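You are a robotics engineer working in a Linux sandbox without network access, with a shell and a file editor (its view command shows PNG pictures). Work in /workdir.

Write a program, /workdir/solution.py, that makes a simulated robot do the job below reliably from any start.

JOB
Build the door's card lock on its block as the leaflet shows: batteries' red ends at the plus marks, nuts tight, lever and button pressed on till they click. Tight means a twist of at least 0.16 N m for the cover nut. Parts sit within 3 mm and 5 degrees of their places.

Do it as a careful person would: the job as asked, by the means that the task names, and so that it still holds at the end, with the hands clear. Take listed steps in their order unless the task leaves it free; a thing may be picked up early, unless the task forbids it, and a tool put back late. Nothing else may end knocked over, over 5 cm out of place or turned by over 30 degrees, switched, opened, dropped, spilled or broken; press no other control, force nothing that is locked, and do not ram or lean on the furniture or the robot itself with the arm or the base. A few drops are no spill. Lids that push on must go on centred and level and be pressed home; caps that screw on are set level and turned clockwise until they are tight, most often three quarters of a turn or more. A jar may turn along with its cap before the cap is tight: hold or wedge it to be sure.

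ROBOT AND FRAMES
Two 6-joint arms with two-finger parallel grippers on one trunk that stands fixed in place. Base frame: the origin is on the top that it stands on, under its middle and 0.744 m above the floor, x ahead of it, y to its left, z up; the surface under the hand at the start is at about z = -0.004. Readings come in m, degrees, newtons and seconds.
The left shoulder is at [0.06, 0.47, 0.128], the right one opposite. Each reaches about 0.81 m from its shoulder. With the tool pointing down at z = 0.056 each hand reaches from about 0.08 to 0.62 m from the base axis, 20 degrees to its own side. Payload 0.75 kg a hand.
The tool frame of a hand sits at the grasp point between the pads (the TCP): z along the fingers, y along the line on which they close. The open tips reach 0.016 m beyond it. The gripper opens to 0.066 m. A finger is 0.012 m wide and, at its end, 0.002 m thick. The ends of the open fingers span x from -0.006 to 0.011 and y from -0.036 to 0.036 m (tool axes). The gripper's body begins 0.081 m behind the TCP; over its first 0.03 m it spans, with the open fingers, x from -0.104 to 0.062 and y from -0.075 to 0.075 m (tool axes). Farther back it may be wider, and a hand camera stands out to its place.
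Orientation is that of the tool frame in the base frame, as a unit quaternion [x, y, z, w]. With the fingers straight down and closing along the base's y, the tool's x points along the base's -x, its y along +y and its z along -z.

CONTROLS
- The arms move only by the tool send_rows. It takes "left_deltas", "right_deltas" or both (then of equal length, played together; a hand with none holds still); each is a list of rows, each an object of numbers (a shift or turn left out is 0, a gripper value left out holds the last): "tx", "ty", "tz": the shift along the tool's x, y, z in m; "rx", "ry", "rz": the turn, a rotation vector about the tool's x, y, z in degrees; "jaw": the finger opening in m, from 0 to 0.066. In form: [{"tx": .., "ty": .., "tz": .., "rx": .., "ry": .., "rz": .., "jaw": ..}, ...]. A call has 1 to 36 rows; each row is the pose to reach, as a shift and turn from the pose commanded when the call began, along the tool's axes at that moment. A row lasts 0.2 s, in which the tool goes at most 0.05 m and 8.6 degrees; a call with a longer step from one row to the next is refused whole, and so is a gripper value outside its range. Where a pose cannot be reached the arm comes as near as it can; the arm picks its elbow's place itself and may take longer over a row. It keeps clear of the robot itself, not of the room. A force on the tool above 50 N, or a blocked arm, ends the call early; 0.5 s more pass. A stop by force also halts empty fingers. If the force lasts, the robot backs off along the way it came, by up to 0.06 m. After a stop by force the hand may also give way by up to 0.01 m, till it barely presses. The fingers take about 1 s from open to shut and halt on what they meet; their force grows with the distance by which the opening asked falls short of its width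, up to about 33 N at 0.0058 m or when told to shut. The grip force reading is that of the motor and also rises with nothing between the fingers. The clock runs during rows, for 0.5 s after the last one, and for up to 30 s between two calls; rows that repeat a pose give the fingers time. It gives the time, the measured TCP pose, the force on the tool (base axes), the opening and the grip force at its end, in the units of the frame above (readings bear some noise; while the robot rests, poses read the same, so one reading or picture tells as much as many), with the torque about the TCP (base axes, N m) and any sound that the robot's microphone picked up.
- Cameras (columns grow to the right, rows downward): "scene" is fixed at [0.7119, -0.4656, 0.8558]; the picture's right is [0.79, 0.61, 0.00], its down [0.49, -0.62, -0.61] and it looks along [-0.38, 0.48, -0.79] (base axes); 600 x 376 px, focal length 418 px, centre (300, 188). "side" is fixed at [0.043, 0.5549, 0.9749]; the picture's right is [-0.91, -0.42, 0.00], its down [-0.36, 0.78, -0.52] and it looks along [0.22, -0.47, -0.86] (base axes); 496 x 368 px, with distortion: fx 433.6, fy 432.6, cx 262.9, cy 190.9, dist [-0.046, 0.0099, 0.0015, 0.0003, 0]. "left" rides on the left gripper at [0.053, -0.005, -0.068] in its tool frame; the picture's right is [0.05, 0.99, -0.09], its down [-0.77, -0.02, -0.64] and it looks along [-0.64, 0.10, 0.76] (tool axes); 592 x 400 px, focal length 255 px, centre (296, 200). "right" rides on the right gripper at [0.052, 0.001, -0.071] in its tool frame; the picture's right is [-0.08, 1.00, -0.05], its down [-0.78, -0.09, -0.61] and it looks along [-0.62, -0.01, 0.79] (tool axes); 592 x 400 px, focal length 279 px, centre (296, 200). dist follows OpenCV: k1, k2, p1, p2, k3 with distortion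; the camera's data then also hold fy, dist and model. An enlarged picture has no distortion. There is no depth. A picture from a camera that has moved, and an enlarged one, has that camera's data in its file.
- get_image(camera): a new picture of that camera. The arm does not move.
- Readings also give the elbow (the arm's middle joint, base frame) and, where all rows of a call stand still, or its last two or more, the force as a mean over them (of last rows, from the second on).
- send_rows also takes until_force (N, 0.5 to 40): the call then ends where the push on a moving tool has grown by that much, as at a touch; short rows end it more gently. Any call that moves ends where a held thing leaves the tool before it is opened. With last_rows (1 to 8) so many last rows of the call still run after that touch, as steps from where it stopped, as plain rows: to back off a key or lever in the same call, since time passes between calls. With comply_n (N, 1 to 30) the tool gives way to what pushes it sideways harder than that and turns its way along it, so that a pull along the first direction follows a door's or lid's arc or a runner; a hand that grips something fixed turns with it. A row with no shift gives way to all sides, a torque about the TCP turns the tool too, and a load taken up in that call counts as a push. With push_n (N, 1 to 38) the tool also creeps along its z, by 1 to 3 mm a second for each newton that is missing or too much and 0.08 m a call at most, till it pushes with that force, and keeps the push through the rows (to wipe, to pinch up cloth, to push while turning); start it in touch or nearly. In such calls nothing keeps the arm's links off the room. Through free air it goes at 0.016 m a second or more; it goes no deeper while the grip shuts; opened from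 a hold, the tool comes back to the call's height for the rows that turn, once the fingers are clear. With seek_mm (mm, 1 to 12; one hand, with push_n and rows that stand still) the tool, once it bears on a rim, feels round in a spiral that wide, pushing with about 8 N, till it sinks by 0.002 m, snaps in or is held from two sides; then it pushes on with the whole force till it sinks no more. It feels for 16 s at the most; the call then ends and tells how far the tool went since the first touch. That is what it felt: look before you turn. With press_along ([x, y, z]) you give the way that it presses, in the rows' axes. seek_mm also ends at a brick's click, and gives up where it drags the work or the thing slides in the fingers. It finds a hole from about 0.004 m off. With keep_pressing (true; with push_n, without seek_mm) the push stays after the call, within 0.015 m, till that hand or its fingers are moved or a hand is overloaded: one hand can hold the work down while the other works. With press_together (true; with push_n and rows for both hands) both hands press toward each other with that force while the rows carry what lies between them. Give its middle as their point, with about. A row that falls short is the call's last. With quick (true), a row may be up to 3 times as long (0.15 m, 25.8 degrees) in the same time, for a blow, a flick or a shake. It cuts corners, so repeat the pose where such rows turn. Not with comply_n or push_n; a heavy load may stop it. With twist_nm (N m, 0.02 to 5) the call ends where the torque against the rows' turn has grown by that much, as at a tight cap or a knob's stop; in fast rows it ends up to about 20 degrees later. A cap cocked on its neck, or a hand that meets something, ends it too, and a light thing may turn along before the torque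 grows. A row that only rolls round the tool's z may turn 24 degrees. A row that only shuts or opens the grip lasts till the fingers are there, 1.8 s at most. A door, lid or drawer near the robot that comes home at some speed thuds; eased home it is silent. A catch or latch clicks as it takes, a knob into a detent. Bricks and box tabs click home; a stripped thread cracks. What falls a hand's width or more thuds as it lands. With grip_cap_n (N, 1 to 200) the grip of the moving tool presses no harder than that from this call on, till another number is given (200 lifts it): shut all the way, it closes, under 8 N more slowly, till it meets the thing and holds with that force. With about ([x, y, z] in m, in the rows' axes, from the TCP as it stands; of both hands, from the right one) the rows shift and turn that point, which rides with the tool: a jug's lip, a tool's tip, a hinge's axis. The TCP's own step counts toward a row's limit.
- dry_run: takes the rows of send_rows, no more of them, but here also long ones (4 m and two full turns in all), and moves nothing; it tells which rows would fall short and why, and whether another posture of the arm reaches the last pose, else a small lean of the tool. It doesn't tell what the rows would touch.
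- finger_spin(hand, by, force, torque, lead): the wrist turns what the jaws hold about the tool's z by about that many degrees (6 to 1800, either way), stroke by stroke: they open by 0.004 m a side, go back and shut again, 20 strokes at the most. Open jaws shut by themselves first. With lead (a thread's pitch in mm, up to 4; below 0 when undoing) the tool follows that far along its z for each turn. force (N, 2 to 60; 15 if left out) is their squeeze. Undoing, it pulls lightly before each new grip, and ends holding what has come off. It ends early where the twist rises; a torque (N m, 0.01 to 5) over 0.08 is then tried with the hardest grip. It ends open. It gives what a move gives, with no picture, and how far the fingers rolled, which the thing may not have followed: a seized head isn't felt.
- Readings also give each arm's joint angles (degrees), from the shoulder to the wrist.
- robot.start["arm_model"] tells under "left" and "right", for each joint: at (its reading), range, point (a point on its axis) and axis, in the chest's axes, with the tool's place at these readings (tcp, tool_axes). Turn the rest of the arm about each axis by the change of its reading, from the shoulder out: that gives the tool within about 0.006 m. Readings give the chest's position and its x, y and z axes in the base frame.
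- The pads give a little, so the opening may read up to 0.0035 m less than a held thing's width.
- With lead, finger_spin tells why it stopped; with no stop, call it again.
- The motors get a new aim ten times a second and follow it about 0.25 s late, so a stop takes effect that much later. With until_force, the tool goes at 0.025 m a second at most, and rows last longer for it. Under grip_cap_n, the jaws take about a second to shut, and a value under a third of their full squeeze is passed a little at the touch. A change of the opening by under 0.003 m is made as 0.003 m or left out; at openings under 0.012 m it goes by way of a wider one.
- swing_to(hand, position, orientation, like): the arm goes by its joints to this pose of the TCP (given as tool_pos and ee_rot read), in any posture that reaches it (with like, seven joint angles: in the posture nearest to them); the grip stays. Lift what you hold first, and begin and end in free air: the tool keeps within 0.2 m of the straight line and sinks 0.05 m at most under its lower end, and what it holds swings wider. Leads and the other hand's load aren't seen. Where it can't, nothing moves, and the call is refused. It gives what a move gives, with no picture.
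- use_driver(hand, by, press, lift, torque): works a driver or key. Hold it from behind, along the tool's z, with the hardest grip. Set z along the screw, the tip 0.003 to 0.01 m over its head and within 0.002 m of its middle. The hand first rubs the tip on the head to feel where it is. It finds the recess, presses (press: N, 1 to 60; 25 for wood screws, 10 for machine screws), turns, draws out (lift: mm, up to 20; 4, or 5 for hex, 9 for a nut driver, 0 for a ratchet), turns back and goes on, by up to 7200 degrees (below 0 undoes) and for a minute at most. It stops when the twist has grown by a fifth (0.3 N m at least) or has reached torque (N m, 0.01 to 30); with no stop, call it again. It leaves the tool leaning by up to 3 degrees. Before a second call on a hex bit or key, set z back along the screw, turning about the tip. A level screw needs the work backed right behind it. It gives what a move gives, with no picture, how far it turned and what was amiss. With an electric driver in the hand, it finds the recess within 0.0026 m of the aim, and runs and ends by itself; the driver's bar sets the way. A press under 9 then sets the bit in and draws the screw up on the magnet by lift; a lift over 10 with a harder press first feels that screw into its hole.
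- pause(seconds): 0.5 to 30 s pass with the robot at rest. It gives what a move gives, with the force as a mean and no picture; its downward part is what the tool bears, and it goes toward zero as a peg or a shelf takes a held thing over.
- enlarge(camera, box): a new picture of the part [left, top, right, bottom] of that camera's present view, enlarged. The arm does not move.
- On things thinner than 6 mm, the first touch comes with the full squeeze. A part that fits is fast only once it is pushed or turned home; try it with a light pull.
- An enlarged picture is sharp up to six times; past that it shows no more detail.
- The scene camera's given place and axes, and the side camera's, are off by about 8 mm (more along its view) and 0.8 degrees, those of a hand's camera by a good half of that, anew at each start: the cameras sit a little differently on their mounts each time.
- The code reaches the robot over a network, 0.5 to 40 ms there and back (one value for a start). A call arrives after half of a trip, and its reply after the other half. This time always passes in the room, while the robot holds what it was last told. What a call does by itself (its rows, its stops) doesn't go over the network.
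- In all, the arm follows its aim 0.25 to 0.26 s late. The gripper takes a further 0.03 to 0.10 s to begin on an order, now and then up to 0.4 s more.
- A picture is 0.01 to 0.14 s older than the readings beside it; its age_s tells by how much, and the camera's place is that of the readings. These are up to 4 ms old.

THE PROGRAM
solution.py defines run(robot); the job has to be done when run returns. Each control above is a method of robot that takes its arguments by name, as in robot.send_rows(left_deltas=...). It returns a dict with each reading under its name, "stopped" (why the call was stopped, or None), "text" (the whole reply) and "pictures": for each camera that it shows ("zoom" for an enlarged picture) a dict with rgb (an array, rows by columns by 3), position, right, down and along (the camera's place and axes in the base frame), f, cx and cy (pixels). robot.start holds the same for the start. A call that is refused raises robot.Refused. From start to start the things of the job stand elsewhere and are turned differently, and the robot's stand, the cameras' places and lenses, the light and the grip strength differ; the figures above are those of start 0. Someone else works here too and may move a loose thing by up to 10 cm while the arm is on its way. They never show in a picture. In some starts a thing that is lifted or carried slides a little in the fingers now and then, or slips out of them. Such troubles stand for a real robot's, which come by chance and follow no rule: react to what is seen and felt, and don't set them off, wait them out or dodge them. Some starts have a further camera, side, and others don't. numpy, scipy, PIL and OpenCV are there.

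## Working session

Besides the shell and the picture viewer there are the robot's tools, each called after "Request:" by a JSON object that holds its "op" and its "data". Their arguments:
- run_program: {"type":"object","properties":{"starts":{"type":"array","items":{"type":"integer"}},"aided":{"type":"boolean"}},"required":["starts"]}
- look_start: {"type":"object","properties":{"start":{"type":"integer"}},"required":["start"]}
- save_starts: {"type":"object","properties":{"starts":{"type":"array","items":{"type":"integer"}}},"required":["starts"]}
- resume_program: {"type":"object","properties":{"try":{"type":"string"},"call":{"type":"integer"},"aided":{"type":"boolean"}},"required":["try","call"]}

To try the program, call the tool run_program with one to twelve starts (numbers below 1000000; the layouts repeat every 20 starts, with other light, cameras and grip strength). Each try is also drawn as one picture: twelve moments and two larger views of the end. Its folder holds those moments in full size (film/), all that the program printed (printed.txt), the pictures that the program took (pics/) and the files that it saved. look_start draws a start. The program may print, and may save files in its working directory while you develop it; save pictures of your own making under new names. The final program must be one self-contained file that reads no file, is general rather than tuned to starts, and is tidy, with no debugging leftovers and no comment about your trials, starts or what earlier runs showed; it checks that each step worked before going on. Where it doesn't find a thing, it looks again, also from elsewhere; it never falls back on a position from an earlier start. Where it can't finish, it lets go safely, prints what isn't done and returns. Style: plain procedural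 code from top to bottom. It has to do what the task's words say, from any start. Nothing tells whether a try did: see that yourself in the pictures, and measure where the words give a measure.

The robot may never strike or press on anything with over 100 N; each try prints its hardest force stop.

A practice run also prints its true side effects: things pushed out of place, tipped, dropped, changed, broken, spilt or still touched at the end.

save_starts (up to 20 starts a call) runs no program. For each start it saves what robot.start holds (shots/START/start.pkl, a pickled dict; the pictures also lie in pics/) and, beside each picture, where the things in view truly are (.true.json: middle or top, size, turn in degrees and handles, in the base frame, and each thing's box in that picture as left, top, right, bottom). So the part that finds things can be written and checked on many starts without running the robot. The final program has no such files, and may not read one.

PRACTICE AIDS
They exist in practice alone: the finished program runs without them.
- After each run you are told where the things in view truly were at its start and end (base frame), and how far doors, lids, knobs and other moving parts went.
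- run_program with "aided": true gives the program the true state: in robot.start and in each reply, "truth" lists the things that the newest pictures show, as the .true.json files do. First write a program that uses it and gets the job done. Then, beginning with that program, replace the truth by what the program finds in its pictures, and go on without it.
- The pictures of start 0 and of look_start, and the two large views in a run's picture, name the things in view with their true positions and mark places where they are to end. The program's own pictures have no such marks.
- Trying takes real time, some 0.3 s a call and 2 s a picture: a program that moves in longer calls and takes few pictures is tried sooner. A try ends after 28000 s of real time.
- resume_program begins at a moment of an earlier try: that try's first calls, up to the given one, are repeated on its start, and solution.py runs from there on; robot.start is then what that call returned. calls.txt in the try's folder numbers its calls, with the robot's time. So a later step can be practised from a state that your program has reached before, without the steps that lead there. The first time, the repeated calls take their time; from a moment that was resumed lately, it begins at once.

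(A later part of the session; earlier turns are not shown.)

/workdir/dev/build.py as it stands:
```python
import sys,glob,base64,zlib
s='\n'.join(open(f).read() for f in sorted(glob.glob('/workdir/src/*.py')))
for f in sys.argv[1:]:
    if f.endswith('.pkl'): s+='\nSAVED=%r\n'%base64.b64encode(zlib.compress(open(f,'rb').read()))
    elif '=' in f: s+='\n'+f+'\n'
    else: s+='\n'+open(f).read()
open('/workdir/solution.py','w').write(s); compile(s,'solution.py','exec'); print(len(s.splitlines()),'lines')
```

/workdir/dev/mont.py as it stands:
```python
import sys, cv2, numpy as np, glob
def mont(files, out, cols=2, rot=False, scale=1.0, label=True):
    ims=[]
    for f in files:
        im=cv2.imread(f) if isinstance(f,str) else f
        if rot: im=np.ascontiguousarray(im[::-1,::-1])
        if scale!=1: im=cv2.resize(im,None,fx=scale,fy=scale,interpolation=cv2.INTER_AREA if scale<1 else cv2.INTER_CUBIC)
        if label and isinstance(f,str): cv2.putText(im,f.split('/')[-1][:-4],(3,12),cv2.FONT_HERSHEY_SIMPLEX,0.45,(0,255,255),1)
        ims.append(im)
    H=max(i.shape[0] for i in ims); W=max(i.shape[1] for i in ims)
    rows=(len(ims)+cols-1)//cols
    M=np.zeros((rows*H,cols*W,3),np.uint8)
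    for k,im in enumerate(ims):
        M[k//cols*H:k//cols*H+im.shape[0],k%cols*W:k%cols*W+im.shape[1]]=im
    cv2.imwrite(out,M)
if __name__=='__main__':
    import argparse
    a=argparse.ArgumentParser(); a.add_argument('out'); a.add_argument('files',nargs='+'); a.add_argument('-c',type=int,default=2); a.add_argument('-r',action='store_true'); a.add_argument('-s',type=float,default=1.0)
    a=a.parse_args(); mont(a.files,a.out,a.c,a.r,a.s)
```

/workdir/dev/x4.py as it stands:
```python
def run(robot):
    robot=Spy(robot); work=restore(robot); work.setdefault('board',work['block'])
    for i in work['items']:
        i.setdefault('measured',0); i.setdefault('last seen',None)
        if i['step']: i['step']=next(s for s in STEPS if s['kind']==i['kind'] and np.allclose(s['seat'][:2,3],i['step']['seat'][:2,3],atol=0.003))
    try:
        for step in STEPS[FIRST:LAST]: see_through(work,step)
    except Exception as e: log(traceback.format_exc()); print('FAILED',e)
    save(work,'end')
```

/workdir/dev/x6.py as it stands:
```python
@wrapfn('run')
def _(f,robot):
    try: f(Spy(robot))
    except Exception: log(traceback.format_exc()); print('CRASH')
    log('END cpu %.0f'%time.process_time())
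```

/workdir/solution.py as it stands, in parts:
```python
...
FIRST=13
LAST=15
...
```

```bash
cd /workdir
grep -v "glide\|travel" runs/030_start2/log.txt | cut -c1-200 | head -24; rm -f v/a.png; python3 dev/mont.py v/a.png $(ls runs/030_start2/o*lever.jpg | tail -3) -c 3 -s 0.8
```

```text
[627 0s] STEP 13 lever cpu 1
[627 0s] plan lever left w 22.0 tilt -16 direct q [ 65.  23. 102.   2.  87.   3.] cpu 0.1
[630 1147s]  measure lever True share 0.46 moved [-0.71 -2.25  0.79  0.34  0.19 -0.62] tilt 16.4 rest 0.6
[632 1149s]  measure lever True share 0.52 moved [ 0.04 -0.16 -0.11  0.01  0.01  0.01] tilt 16.4 rest 0.5
[635 1155s]   feel  err [ 0.05  0.38 -0.91  0.04  0.13 -0.16] F [-0.1  0.7 -4.7] z 50.1
[637 1157s]  held share 0.49/0.60 open 21.1 moved [-0.33  0.11  1.98  0.05 -2.12 -0.1 ]
[639 1163s]  held share 0.49/0.50 open 21.1 moved [-0.09  0.01  0.42 -0.01 -0.11 -0.14]
[639 1163s]  lock share 0.41/0.41 trim [-1.41  0.44 -1.31  0.24  0.12 -0.15]
[641 1166s]  held share 0.50/0.51 open 21.1 moved [-0.12 -0.    0.23 -0.06 -0.16  0.  ]
[641 1166s]  lock share 0.42/0.00 trim [ 0.1  -0.27  0.22 -0.02 -0.01 -0.02]
[644 1172s]   feel  err [ 0.85  0.3  -2.89  0.31 -0.02 -0.07] F [-0.7 -0.7  2.1] z 126.0
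[645 1174s]   feel  err [ 0.22 -1.33  4.31 -0.1  -0.14  0.04] F [  7.1 -13.9   1.8] z 121.2
[646 1176s]   PRESS 4.5 err [-0.22  0.06 -3.38  0.28  0.11  0.19] F [-5.3  9.   4.2]
[647 1177s]   relax moved [ 0.21 -0.32  1.6  -0.2  -0.   -0.06] F [ 0.4 -2.2 -0.2]
[649 1180s]   feel  err [-0.53 -0.59  1.71 -0.08  0.17  0.09] F [-2.   3.4 -4.6] z 131.0
[651 1182s]  lock share 0.33/0.33 trim [-0.1   0.27  0.06  0.03  0.01 -0.06]
[651 1182s] SEATED lever share 0.09/0.24 score 0.15 off [0. 0. 0. 0. 0. 0.] at [-55.02   0.01  29.01   0.06  -0.     0.42] False
[651 1182s] TROUBLE the lever is not where it was put ['do_step', 'check_seated']
[651 1182s] STEP 13 lever cpu 5
[704 1259s] FOUND 17 views cpu 12 lever NONE
[704 1259s] TROUBLE no lever was found ['do_step', 'next_part']
[704 1259s] Traceback (most recent call last):
  File "solution.py", line 2028, in run
    for step in STEPS[FIRST:LAST]: see_through(work,step)
```

View /workdir/v/a.png

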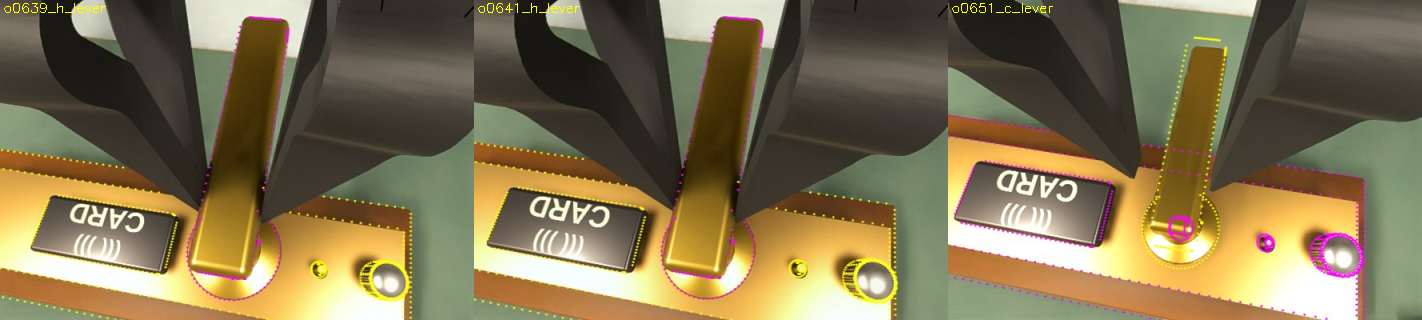

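```bash
cd /workdir && wc -l src/*.py dev/*.py && cat src/a_geom.py src/b_shape.py src/c_fit.py
```

```text
    75 src/a_geom.py
   183 src/b_shape.py
   205 src/c_fit.py
   173 src/d_parts.py
   251 src/e_arm.py
    78 src/f_look.py
   212 src/g_plan.py
   250 src/h_find.py
   378 src/i_work.py
    86 src/j_start.py
    14 dev/aid.py
    67 dev/base.py
     7 dev/build.py
    27 dev/d1.py
    10 dev/ed.py
    50 dev/f1.py
    10 dev/f2.py
    35 dev/f3.py
    25 dev/f4.py
    52 dev/head0.py
   119 dev/hooks.py
    23 dev/ident.py
     9 dev/ident2.py
    16 dev/ident3.py
    24 dev/k1.py
    32 dev/k2.py
    20 dev/k3.py
    29 dev/l1.py
    18 dev/l2.py
    44 dev/l3.py
    26 dev/l4.py
    15 dev/l5.py
    11 dev/l6.py
    49 dev/lib0.py
     7 dev/m1.py
    35 dev/m2.py
    20 dev/m3.py
    37 dev/m4.py
    11 dev/m5.py
    19 dev/mont.py
    73 dev/p1.py
    28 dev/p2.py
    13 dev/sv.py
     5 dev/t.py
    24 dev/t1.py
    11 dev/t2.py
    17 dev/tr.py
    36 dev/x1.py
     7 dev/x2.py
     7 dev/x3.py
     9 dev/x4.py
    20 dev/x5.py
     5 dev/x6.py
  3007 total
"""Builds the card lock on its block, step by step as the leaflet shows."""
import contextlib
import functools
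import re

import cv2
import numpy as np
from scipy.optimize import least_squares, linprog
from scipy.spatial import cKDTree
from scipy.spatial.transform import Rotation

MM = 0.001
EX, EY, EZ = np.eye(3)


# ---------------------------------------------------------------- geometry

def unit(v):
    return v / np.maximum(np.linalg.norm(v, axis=-1, keepdims=True), 1e-12)


def turn(axis, degrees):
    """The pose that turns by so many degrees about an axis through the origin."""
    T = np.eye(4)
    T[:3, :3] = cv2.Rodrigues(unit(np.asarray(axis, float)) * np.radians(degrees))[0]
    return T


def shift(x, y=None, z=None):
    T = np.eye(4)
    T[:3, 3] = x if y is None else (x, y, z)
    return T


def frame(rotation, position):
    T = np.eye(4)
    T[:3, :3], T[:3, 3] = rotation, position
    return T


def inverse(T):
    return frame(T[:3, :3].T, -T[:3, :3].T @ T[:3, 3])


def carry(T, points):
    return np.asarray(points) @ T[:3, :3].T + T[:3, 3]


def nudge(T, step):
    """T shifted by step[:3] and turned about its own origin by step[3:] (radians), both in the outer frame."""
    return frame(cv2.Rodrigues(np.asarray(step[3:], float))[0] @ T[:3, :3], T[:3, 3] + step[:3])


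def gap(A, B):
    """The step that nudges pose A to pose B."""
    return np.r_[B[:3, 3] - A[:3, 3], Rotation.from_matrix(B[:3, :3] @ A[:3, :3].T).as_rotvec()]


def angle(a, b):
    return np.degrees(np.arccos(np.clip(unit(a) @ unit(b), -1, 1)))


def heading(v):
    return np.degrees(np.arctan2(v[1], v[0]))


def wrap(degrees, period=360):
    return (degrees + period / 2) % period - period / 2


def lean(a, b):
    """The smallest turn that takes direction a to direction b."""
    axis = np.cross(a, b)
    return turn(axis if np.linalg.norm(axis) > 1e-9 else np.cross(a, [0.6, 0.8, 0.01]), angle(a, b))


# ---------------------------------------------------------------- shapes
# A shape is a list of pieces.  A piece has edge samples, each a row of: point, direction, the normals of the two
# faces that meet there, radius of rounding.  A solid piece also has the planes that bound it.  Sizes in mm.

def edge_rows(points, along, normal_a, normal_b, radius):
    rows = np.zeros((len(points), 13))
    rows[:, 0:3], rows[:, 3:6], rows[:, 6:9], rows[:, 9:12] = np.asarray(points) * MM, along, normal_a, normal_b
    rows[:, 12] = radius * MM
    return rows


def line(a, b, normal_a, normal_b, radius=0.0):
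    a, b = np.asarray(a, float), np.asarray(b, float)
    length = np.linalg.norm(b - a)
    n = int(np.clip(3.2 * np.sqrt(np.round(length)), 2, 60))
    points = a + np.outer((np.arange(n) + 0.7) / (n + 0.4), b - a)
    return edge_rows(points, unit(b - a), normal_a, normal_b, radius)


def rim(corners, z, face=EZ, radius=0.0, flat=False):
    """The edges round a face, corners given anticlockwise; flat for a print or a hole on the face."""
    rows = []
    for a, b in zip(corners, np.roll(corners, -1, 0)):
        out = unit(np.array([b[1] - a[1], a[0] - b[0], 0.0]))
        rows.append(line((*a, z), (*b, z), face, face if flat else out, radius))
    return np.vstack(rows)


def ring(x, y, size, z, face=EZ, radius=0.0, flat=False):
    n = int(10 * np.sqrt(np.round(size + 2 * radius)))
    a = np.arange(n) * 2 * np.pi / n
    out = np.c_[np.cos(a), np.sin(a), 0 * a]
    return edge_rows(out * size / 2 + (x, y, z), np.cross(EZ, out), face, face if flat else out, radius)


def rectangle(x, y, length, width):
    return np.array([[1, -1], [1, 1], [-1, 1], [-1, -1]]) * (length / 2, width / 2) + (x, y)


def prism_planes(normals, reach, z0, z1):
    sides = np.c_[normals, np.zeros(len(normals)), np.asarray(reach) * MM]
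    return np.vstack([sides, [0, 0, 1, z1 * MM], [0, 0, -1, -z0 * MM]])


def box(x, y, length, width, z0, z1, radius=0.0, rims='top bottom sides'):
    corners = rectangle(x, y, length - 2 * radius, width - 2 * radius)
    sides = np.array([-EY, EX, EY, -EX, -EY])
    rows = [np.zeros((0, 13))]
    if 'top' in rims:
        rows.append(rim(corners, z1 - radius, EZ, radius))
    if 'bottom' in rims:
        rows.append(rim(corners, z0 + radius, -EZ, radius))
    if 'sides' in rims:
        rows += [line((*c, z0 + radius), (*c, z1 - radius), sides[i], sides[i + 1], radius) for i, c in enumerate(corners)]
    reach = sides[:4, :2] @ (x, y) + np.array([width, length, width, length]) / 2
    return {'edges': np.vstack(rows), 'planes': prism_planes(sides[:4, :2], reach, z0, z1), 'slack': 0.3 + 0.6 * radius}


def disc(x, y, size, z0, z1, radius=0.0, rims='top bottom'):
    rows = [line((x, y, z0 + radius), (x, y, z1 - radius), 0, 0, side * size / 2) for side in (1, -1)]
    if 'top' in rims:
        rows.append(ring(x, y, size - 2 * radius, z1 - radius, EZ, radius))
    if 'bottom' in rims:
        rows.append(ring(x, y, size - 2 * radius, z0 + radius, -EZ, radius))
    a = np.arange(12) * np.pi / 6
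    sides = np.c_[np.cos(a), np.sin(a)]
    return {'edges': np.vstack(rows), 'planes': prism_planes(sides, sides @ (x, y) + size * 0.483, z0, z1),
            'slack': 0.2 + 0.6 * radius}


def toothed(size, root, teeth, tip_share, foot_share, z):
    """The top edge of a wheel with flat-topped teeth, one of them on the x axis."""
    a = (np.arange(teeth)[:, None] + np.array([-foot_share, -tip_share, tip_share, foot_share]) / 2) * 2 * np.pi / teeth
    corners = (np.stack([np.cos(a), np.sin(a)], -1) * np.array([root, size, size, root])[:, None] / 2).reshape(-1, 2)
    ends = np.roll(corners, -1, 0)
    along = unit(np.c_[ends - corners, np.zeros(len(ends))])
    return mark(edge_rows(np.c_[(corners + ends) / 2, np.full(len(ends), z)], along, EZ, EZ, 0))


def wedge(foot, head, edges=range(12)):
    """The solid between two rings of four corners each.  Edges 0-3 join the rings, 4-7 lie round the foot, 8-11 the head."""
    corners = np.array([*foot, *head], float)
    faces = [(i, (i + 1) % 4, (i + 1) % 4 + 4, i + 4) for i in range(4)] + [(0, 1, 2, 3), (4, 5, 6, 7)]
    middles = np.array([corners[list(face)].mean(0) for face in faces])
    normals = unit(np.array([np.cross(corners[c] - corners[a], corners[d] - corners[b]) for a, b, c, d in faces]))
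    normals *= np.sign(((middles - corners.mean(0)) * normals).sum(1))[:, None]
    joins = [(i, i + 4, i, (i - 1) % 4) for i in range(4)] + [(i + k, (i + 1) % 4 + k, i, 4 + k // 4) for k in (0, 4) for i in range(4)]
    rows = [line(corners[a], corners[b], normals[c], normals[d]) for a, b, c, d in (joins[i] for i in edges)]
    return {'edges': np.vstack([np.zeros((0, 13)), *rows]), 'planes': np.c_[normals, (middles * normals).sum(1) * MM], 'slack': 0.6}


def mark(edges):
    return {'edges': edges}


def round_hole(x, y, size, z, face=EZ):
    return mark(ring(x, y, size, z, face, flat=True))


def band(size, z):
    """A line drawn round a cylinder."""
    rows = ring(0, 0, size, z)
    rows[:, 6:9] = rows[:, 9:12]
    return mark(rows)


def patch(x, y, length, width, z, face=EZ):
    return mark(rim(rectangle(x, y, length, width), z, face, flat=True))


def moved(piece, T):
    edges = piece['edges'].copy()
    edges[:, :12] = (edges[:, :12].reshape(-1, 3) @ T[:3, :3].T).reshape(-1, 12)
    edges[:, :3] += T[:3, 3]
    piece = dict(piece, edges=edges)
    if 'planes' in piece:
        normals = piece['planes'][:, :3] @ T[:3, :3].T
        piece['planes'] = np.c_[normals, piece['planes'][:, 3] + normals @ T[:3, 3]]
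    return piece


def shape(*pieces):
    solids = [p for p in pieces if 'planes' in p]
    planes = np.tile([0, 0, 0, 1.0], (len(solids), max([len(p['planes']) for p in solids], default=1), 1))
    for i, p in enumerate(solids):
        planes[i, :len(p['planes'])] = p['planes']
    edges = np.vstack([p['edges'] for p in pieces])
    points = edges[:, :3] + edges[:, 12:] * unit(edges[:, 6:9] + edges[:, 9:12])
    middle = (points.min(0) + points.max(0)) / 2
    return {'pieces': pieces, 'edges': edges, 'points': points, 'planes': planes, 'middle': middle,
            'slack': np.array([p['slack'] * MM for p in solids]), 'radius': np.linalg.norm(points - middle, axis=1).max()}


def joined(placed):
    """One shape of several, each given with its pose."""
    return shape(*[moved(piece, pose) for body, pose in placed for piece in body['pieces']])


def outside(points, body):
    """Roughly how far each point lies outside the body."""
    return (body['planes'][..., :3] @ points.T - body['planes'][..., 3:]).max(1).min(0)


def clearance(body, pose, obstacles, enough=0.03):
    """Roughly the least distance from a body to obstacles (shape, pose), up to enough."""
    for other, place in obstacles:
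        T = inverse(place) @ pose
        if np.linalg.norm(carry(T, body['middle']) - other['middle']) < body['radius'] + other['radius'] + enough:
            enough = min(enough, outside(carry(T, body['points']), other).min(), outside(carry(inverse(T), other['points']), body).min())
    return enough


def hidden(points, eye, body, margin=0.0):
    """Which points the body hides from the eye, all in the body's frame."""
    normals, reach = body['planes'][..., :3], body['planes'][..., 3] - body['slack'][:, None] + margin
    at_eye = (normals @ eye - reach)[..., None]
    at_point = normals @ points.T - reach[..., None]
    cross = at_eye / (at_eye - at_point + 1e-15)
    enter = np.where(at_eye > 0, np.where(at_point > 0, 2, cross), 0).max(1)
    leave = np.where((at_eye <= 0) & (at_point > 0), cross, 1).min(1)
    return (enter < leave).any(0)


def outline(body, eye):
    """The body's edges as seen from the eye: points, directions and which samples show."""
    rows = body['edges']
    points, along, normal_a, normal_b, radius = rows[:, 0:3], rows[:, 3:6], rows[:, 6:9], rows[:, 9:12], rows[:, 12]
    sight = eye - points
    sight -= along * (sight * along).sum(1, keepdims=True)
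    far = np.maximum(np.linalg.norm(sight, axis=1), 1e-6)
    sight /= far[:, None]
    facing_a, facing_b = (normal_a * sight).sum(1), (normal_b * sight).sum(1)
    out = np.cross(along, sight)
    out *= np.where((out * (normal_a + normal_b)).sum(1) < 0, -1, 1)[:, None]
    rod = ~normal_a.any(1)
    shows = np.where(radius == 0, np.maximum(facing_a, facing_b) > 0.03, rod | (facing_a * facing_b < 0))
    shows &= far > 1.2 * np.abs(radius)
    graze = np.clip(radius / far, -1, 1)
    points = points + radius[:, None] * (out * np.sqrt(1 - graze ** 2)[:, None] + sight * graze[:, None])
    shows[shows] = ~hidden(points[shows], eye, body)
    return points, along, shows


# ---------------------------------------------------------------- fitting shapes to pictures

def prepare(picture):
    """A picture made ready for edge work, its tones in proportion to the light."""
    tones = cv2.GaussianBlur((picture['rgb'].astype(np.float32) / 255) ** 2, (0, 0), 0.8)
    return {'rgb': picture['rgb'], 'tones': tones, 'hues': (tones + 0.002) / (tones.sum(2, keepdims=True) + 0.006), 'f': picture['f'],
            'centre': np.array([picture['cx'] - 0.5, picture['cy'] - 0.5])}


def project(picture, points):
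    return picture['centre'] + picture['f'] * points[..., :2] / np.maximum(points[..., 2:], 1e-4)


def sample(image, where):
    where = where.astype(np.float32)
    return cv2.remap(image, where[..., 0], where[..., 1], cv2.INTER_LINEAR, borderMode=cv2.BORDER_REPLICATE)


def seen_edges(body, pose, screens=()):
    """Edge samples that neither the body nor a screen (shape, pose, margin) hides; poses in the camera's frame."""
    points, along, shows = outline(body, inverse(pose)[:3, 3])
    for other, place, margin in screens:
        back = inverse(place)
        shows[shows] = ~hidden(carry(back @ pose, points[shows]), back[:3, 3], other, margin)
    return points[shows], along[shows], np.flatnonzero(shows)


def in_picture(picture, points, along, border=3):
    """Pixel places and pixel normals of edge samples (camera frame), and which of them lie in the picture."""
    at = project(picture, points)
    way = along[:, :2] - points[:, :2] * along[:, 2:] / np.maximum(points[:, 2:], 1e-4)
    size = np.array(picture['tones'].shape[1::-1])
    inside = (points[:, 2] > 0.01) & (at > border).all(1) & (at < size - 1 - border).all(1)
    return at, unit(way[:, ::-1] * (1, -1)), inside & (np.linalg.norm(way, axis=1) > 0.15)


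def find_steps(image, at, normal, reach):
    """For each sample the three clearest steps in tone along its normal: their offsets (pixels) and clearness (0..1)."""
    offsets = np.arange(-reach - 2, reach + 3)
    comb = at[:, None] + offsets[None, :, None] * normal[:, None]
    side = (normal[:, ::-1] * (1.5, -1.5))[:, None]
    left, middle, right = (sample(image, comb + k * side) for k in (-1, 0, 1))
    tones = (left + middle + right) / 3
    slope = np.linalg.norm(tones[:, 2:] - tones[:, :-2], axis=2)
    skew = np.linalg.norm(right - left, axis=2)[:, 2:-2] / 1.5
    before, peak, after = slope[:, :-2], slope[:, 1:-1], slope[:, 2:]
    faint = 0.02 * (tones[:, 2:-2].mean(2) + 0.0016) ** 1.5
    clear = peak ** 2 / (peak ** 2 + faint + 6 * skew ** 2) * ((peak >= before) & (peak > after))
    exact = offsets[2:-2] + (after - before) / np.maximum(4 * peak - 2 * before - 2 * after, 1e-6)
    best = np.argsort(-clear * (1 - 0.3 * np.abs(offsets[2:-2]) / reach), 1)[:, :3]
    return np.take_along_axis(exact, best, 1), np.take_along_axis(clear, best, 1)


def match_edges(pictures, body, pose, screens, reach):
    """Pairs each seen edge sample with planes through the eye on which it may lie.  reach is in metres."""
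    points, along, index = seen_edges(body, pose, screens)
    placed, along = carry(pose, points), along @ pose[:3, :3].T
    free, found = np.ones(len(points), bool), []
    for picture in sorted(pictures, key=lambda p: -p['f']):
        at, normal, use = in_picture(picture, placed, along)
        use &= free
        free &= ~use
        if use.any():
            pixel = placed[use, 2] / picture['f']
            pixels = int(np.clip(reach / np.median(pixel), 3, 40))
            offset, clear = find_steps(picture[body.get('by', 'tones')], at[use], normal[use], pixels)
            level = (((at[use] - picture['centre']) * normal[use]).sum(1)[:, None] + offset) / picture['f']
            found.append((points[use], normal[use], level, clear, pixel, index[use]))
    return [np.concatenate(column) for column in zip(*found)] if found else None


def misfit(matches, pose, width):
    """Each sample's distance from its likeliest step (m), its weight, and how the distance changes with the pose."""
    points, normal, level, clear, pixel, _ = matches
    placed = carry(pose, points)
    distance = (normal * placed[:, :2]).sum(1)[:, None] - level * placed[:, 2:]
    width = np.maximum(width, 0.9 * pixel)[:, None]
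    weight = clear / (1 + (distance / width) ** 2) ** 2
    rows, best = np.arange(len(points)), weight.argmax(1)
    slope = np.c_[normal, -level[rows, best]]
    return distance[rows, best], weight[rows, best], np.c_[slope, np.cross(placed - pose[:3, 3], slope)]


def stiffness(across, along, twist, tilt, axis=EZ, pivot=np.zeros(3)):
    """How firmly a pose is expected: within so many mm across and along an axis, and degrees about it and away from it.

    The pivot, given from the pose's origin, is the point that the shifts refer to."""
    part = np.outer(axis, axis)
    K, lever = np.zeros((6, 6)), np.eye(6)
    K[:3, :3] = part / (along * MM) ** 2 + (np.eye(3) - part) / (across * MM) ** 2
    K[3:, 3:] = part / np.radians(twist) ** 2 + (np.eye(3) - part) / np.radians(tilt) ** 2
    lever[:3, 3:] = np.cross(np.eye(3), pivot).T
    return lever.T @ K @ lever


def fit(pictures, body, pose, screens=(), reach=3 * MM, prior=None, expected=None):
    """Draws a pose (camera frame) onto the edges in pictures from one viewpoint.

    Gives the pose, the share of its edges that were found, and how firmly they fix it."""
    prior = stiffness(20, 20, 20, 20) if prior is None else prior
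    expected = pose if expected is None else expected
    weight, firmness = np.zeros(1), np.zeros((6, 6))
    for width in np.geomspace(reach / 2, 0.15 * MM, 4):
        matches = match_edges(pictures, body, pose, screens, 2.2 * width)
        if matches is None or len(matches[0]) < 12:
            return pose, 0.0, np.zeros((6, 6))
        noise = np.maximum(2.5 * matches[4], 1.5 * width)
        for _ in range(5):
            distance, weight, slope = misfit(matches, pose, width)
            pull = slope.T * (weight / noise ** 2)
            firmness = pull @ slope
            pose = nudge(pose, np.linalg.solve(firmness + prior, prior @ gap(pose, expected) - pull @ distance))
    return pose, misfit(matches, pose, 0.35 * MM)[1].mean(), firmness


def fit_widely(picture, body, pose, screens, scatter, prior, count=8):
    """The best of several fits that start up to about scatter (m) away from a pose: its pose and share."""
    swing = np.degrees(1.5 * scatter / body['radius'])
    spread = np.linalg.inv(prior + stiffness(scatter / MM, scatter / MM, swing, swing))
    starts = np.random.default_rng(0).multivariate_normal(np.zeros(6), spread, count // 2)
    fits = [fit([picture], body, nudge(pose, start), screens, 2.5 * MM, prior, pose)[:2] for start in (np.zeros(6), *starts, *-starts)]
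    return max(fits, key=lambda f: f[1] - 0.005 * gap(pose, f[0]) @ prior @ gap(pose, f[0]))


def support(picture, body, pose, screens):
    """How well a picture bears out a pose, up to 1: the outline has to be in view, and to be found in all its directions."""
    matches = match_edges([picture], body, pose, screens, 1 * MM)
    if matches is None:
        return 0.0
    sights = unit(carry(pose, matches[0]))
    length = 1 / cKDTree(sights).query_ball_point(sights, 1.5 * MM / np.linalg.norm(pose[:3, 3]), return_length=True)
    ways = np.radians(np.arange(0, 180, 22.5))
    facing = (matches[1] @ (np.cos(ways), np.sin(ways))) ** 4 * length[:, None]
    shares = misfit(matches, pose, 0.35 * MM)[1] @ facing / (facing.sum(0) + 0.01)
    in_view = len(sights) / max(len(seen_edges(body, pose)[0]), 1)
    return np.sqrt(shares.min() * shares.mean()) * min(in_view / 0.6, 1)


def flatten(picture, ground, half, cell):
    """The picture's tones on a square of the ground plane (its pose in the camera's frame), and where there are any."""
    n = int(half / cell)
    from_cells = np.c_[ground[:3, :2] * cell, carry(ground, (-n * cell, -n * cell, 0))]
    warp = np.array([[picture['f'], 0, picture['centre'][0]], [0, picture['f'], picture['centre'][1]], [0, 0, 1]]) @ from_cells
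    blur = 0.4 * cell * picture['f'] / max(ground[2, 3], 0.03)
    tones = cv2.GaussianBlur(picture['tones'], (0, 0), blur) if blur > 0.6 else picture['tones']
    flags, size = cv2.INTER_LINEAR | cv2.WARP_INVERSE_MAP, (2 * n + 1, 2 * n + 1)
    covered = cv2.warpPerspective(np.ones(tones.shape[:2], np.float32), warp, size, flags=flags)
    return cv2.warpPerspective(tones, warp, size, flags=flags, borderMode=cv2.BORDER_REPLICATE), covered > 0.99


def grain(tones, covered):
    """The direction of the edges at each place, as a vector at twice their angle and up to 1 long."""
    tones = np.sqrt(np.sqrt(tones + 0.0004))
    gx, gy = cv2.Sobel(tones, -1, 1, 0, scale=0.25), cv2.Sobel(tones, -1, 0, 1, scale=0.25)
    moments = np.dstack([(gx * gx - gy * gy).sum(2), 2 * (gx * gy).sum(2), (gx * gx + gy * gy).sum(2)])
    moments = cv2.GaussianBlur(moments, (0, 0), 0.6)
    return cv2.GaussianBlur(moments[..., :2] / (moments[..., 2:] + 0.05 ** 2) * covered[..., None], (0, 0), 0.7)


def cast(points, along, ground, cell):
    """Edge samples (camera frame) thrown onto the ground plane: their cells and their grain."""
    back = inverse(ground)
    eye, ends = back[:3, 3], carry(back, np.stack([points, points + along * 1e-4]))
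    ends = (eye + (ends - eye) * (eye[2] / np.maximum(eye[2] - ends[..., 2:], 1e-3)))[..., :2] / cell
    cells, first = np.unique(np.round(ends[0]) @ (1, 1j), return_index=True)
    way = unit(ends[1] - ends[0])[first]
    return np.c_[cells.real, cells.imag].astype(int), np.c_[way[:, 1] ** 2 - way[:, 0] ** 2, -2 * way[:, 0] * way[:, 1]]


def match_grain(field, cells, pattern, n):
    """How well the pattern at these cells fits the field, for every shift of up to n cells from its middle."""
    middle = len(field) // 2
    keep = (np.abs(cells) <= middle - n).all(1)
    if keep.sum() < 8:
        return np.zeros((2 * n + 1, 2 * n + 1), np.float32)
    cells, low, high = cells[keep], cells[keep].min(0), cells[keep].max(0)
    stamp = np.zeros((*(high - low + 1)[::-1], 2), np.float32)
    np.add.at(stamp, tuple((cells - low).T[::-1]), pattern[keep] / len(cells))
    window = field[middle - n + low[1]:middle + n + high[1] + 1, middle - n + low[0]:middle + n + high[0] + 1]
    return cv2.matchTemplate(window, stamp, cv2.TM_CCORR)


def search(picture, body, poses, ground, radius, cell, screens=(), keep=4):
    """The best few of these poses (camera frame), each slid by up to radius along the ground plane."""
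    stamps = []
    for pose in poses:
        points, along, _ = seen_edges(body, pose, screens)
        points, along = carry(pose, points), along @ pose[:3, :3].T
        use = in_picture(picture, points, along, -0.5 * radius * picture['f'] / max(pose[2, 3], 0.05))[2]
        if use.sum() >= 8:
            stamps.append((pose, *cast(points[use], along[use], ground, cell)))
    if not stamps:
        return []
    n = int(radius / cell)
    half = min(max(np.abs(cells).max() for _, cells, _ in stamps) + n + 2, 450) * cell
    field, peaks = grain(*flatten(picture, ground, half, cell)), []
    for pose, cells, pattern in stamps:
        score = match_grain(field, cells, pattern, n)
        rows, columns = np.nonzero(score >= cv2.dilate(score, np.ones((5, 5), np.uint8)))
        for i in np.argsort(-score[rows, columns])[:4]:
            slide = ground[:3, :2] @ (columns[i] - n, rows[i] - n) * cell
            peaks.append((score[rows[i], columns[i]], shift(slide) @ pose))
    return sorted(peaks, key=lambda peak: -peak[0])[:keep]
```

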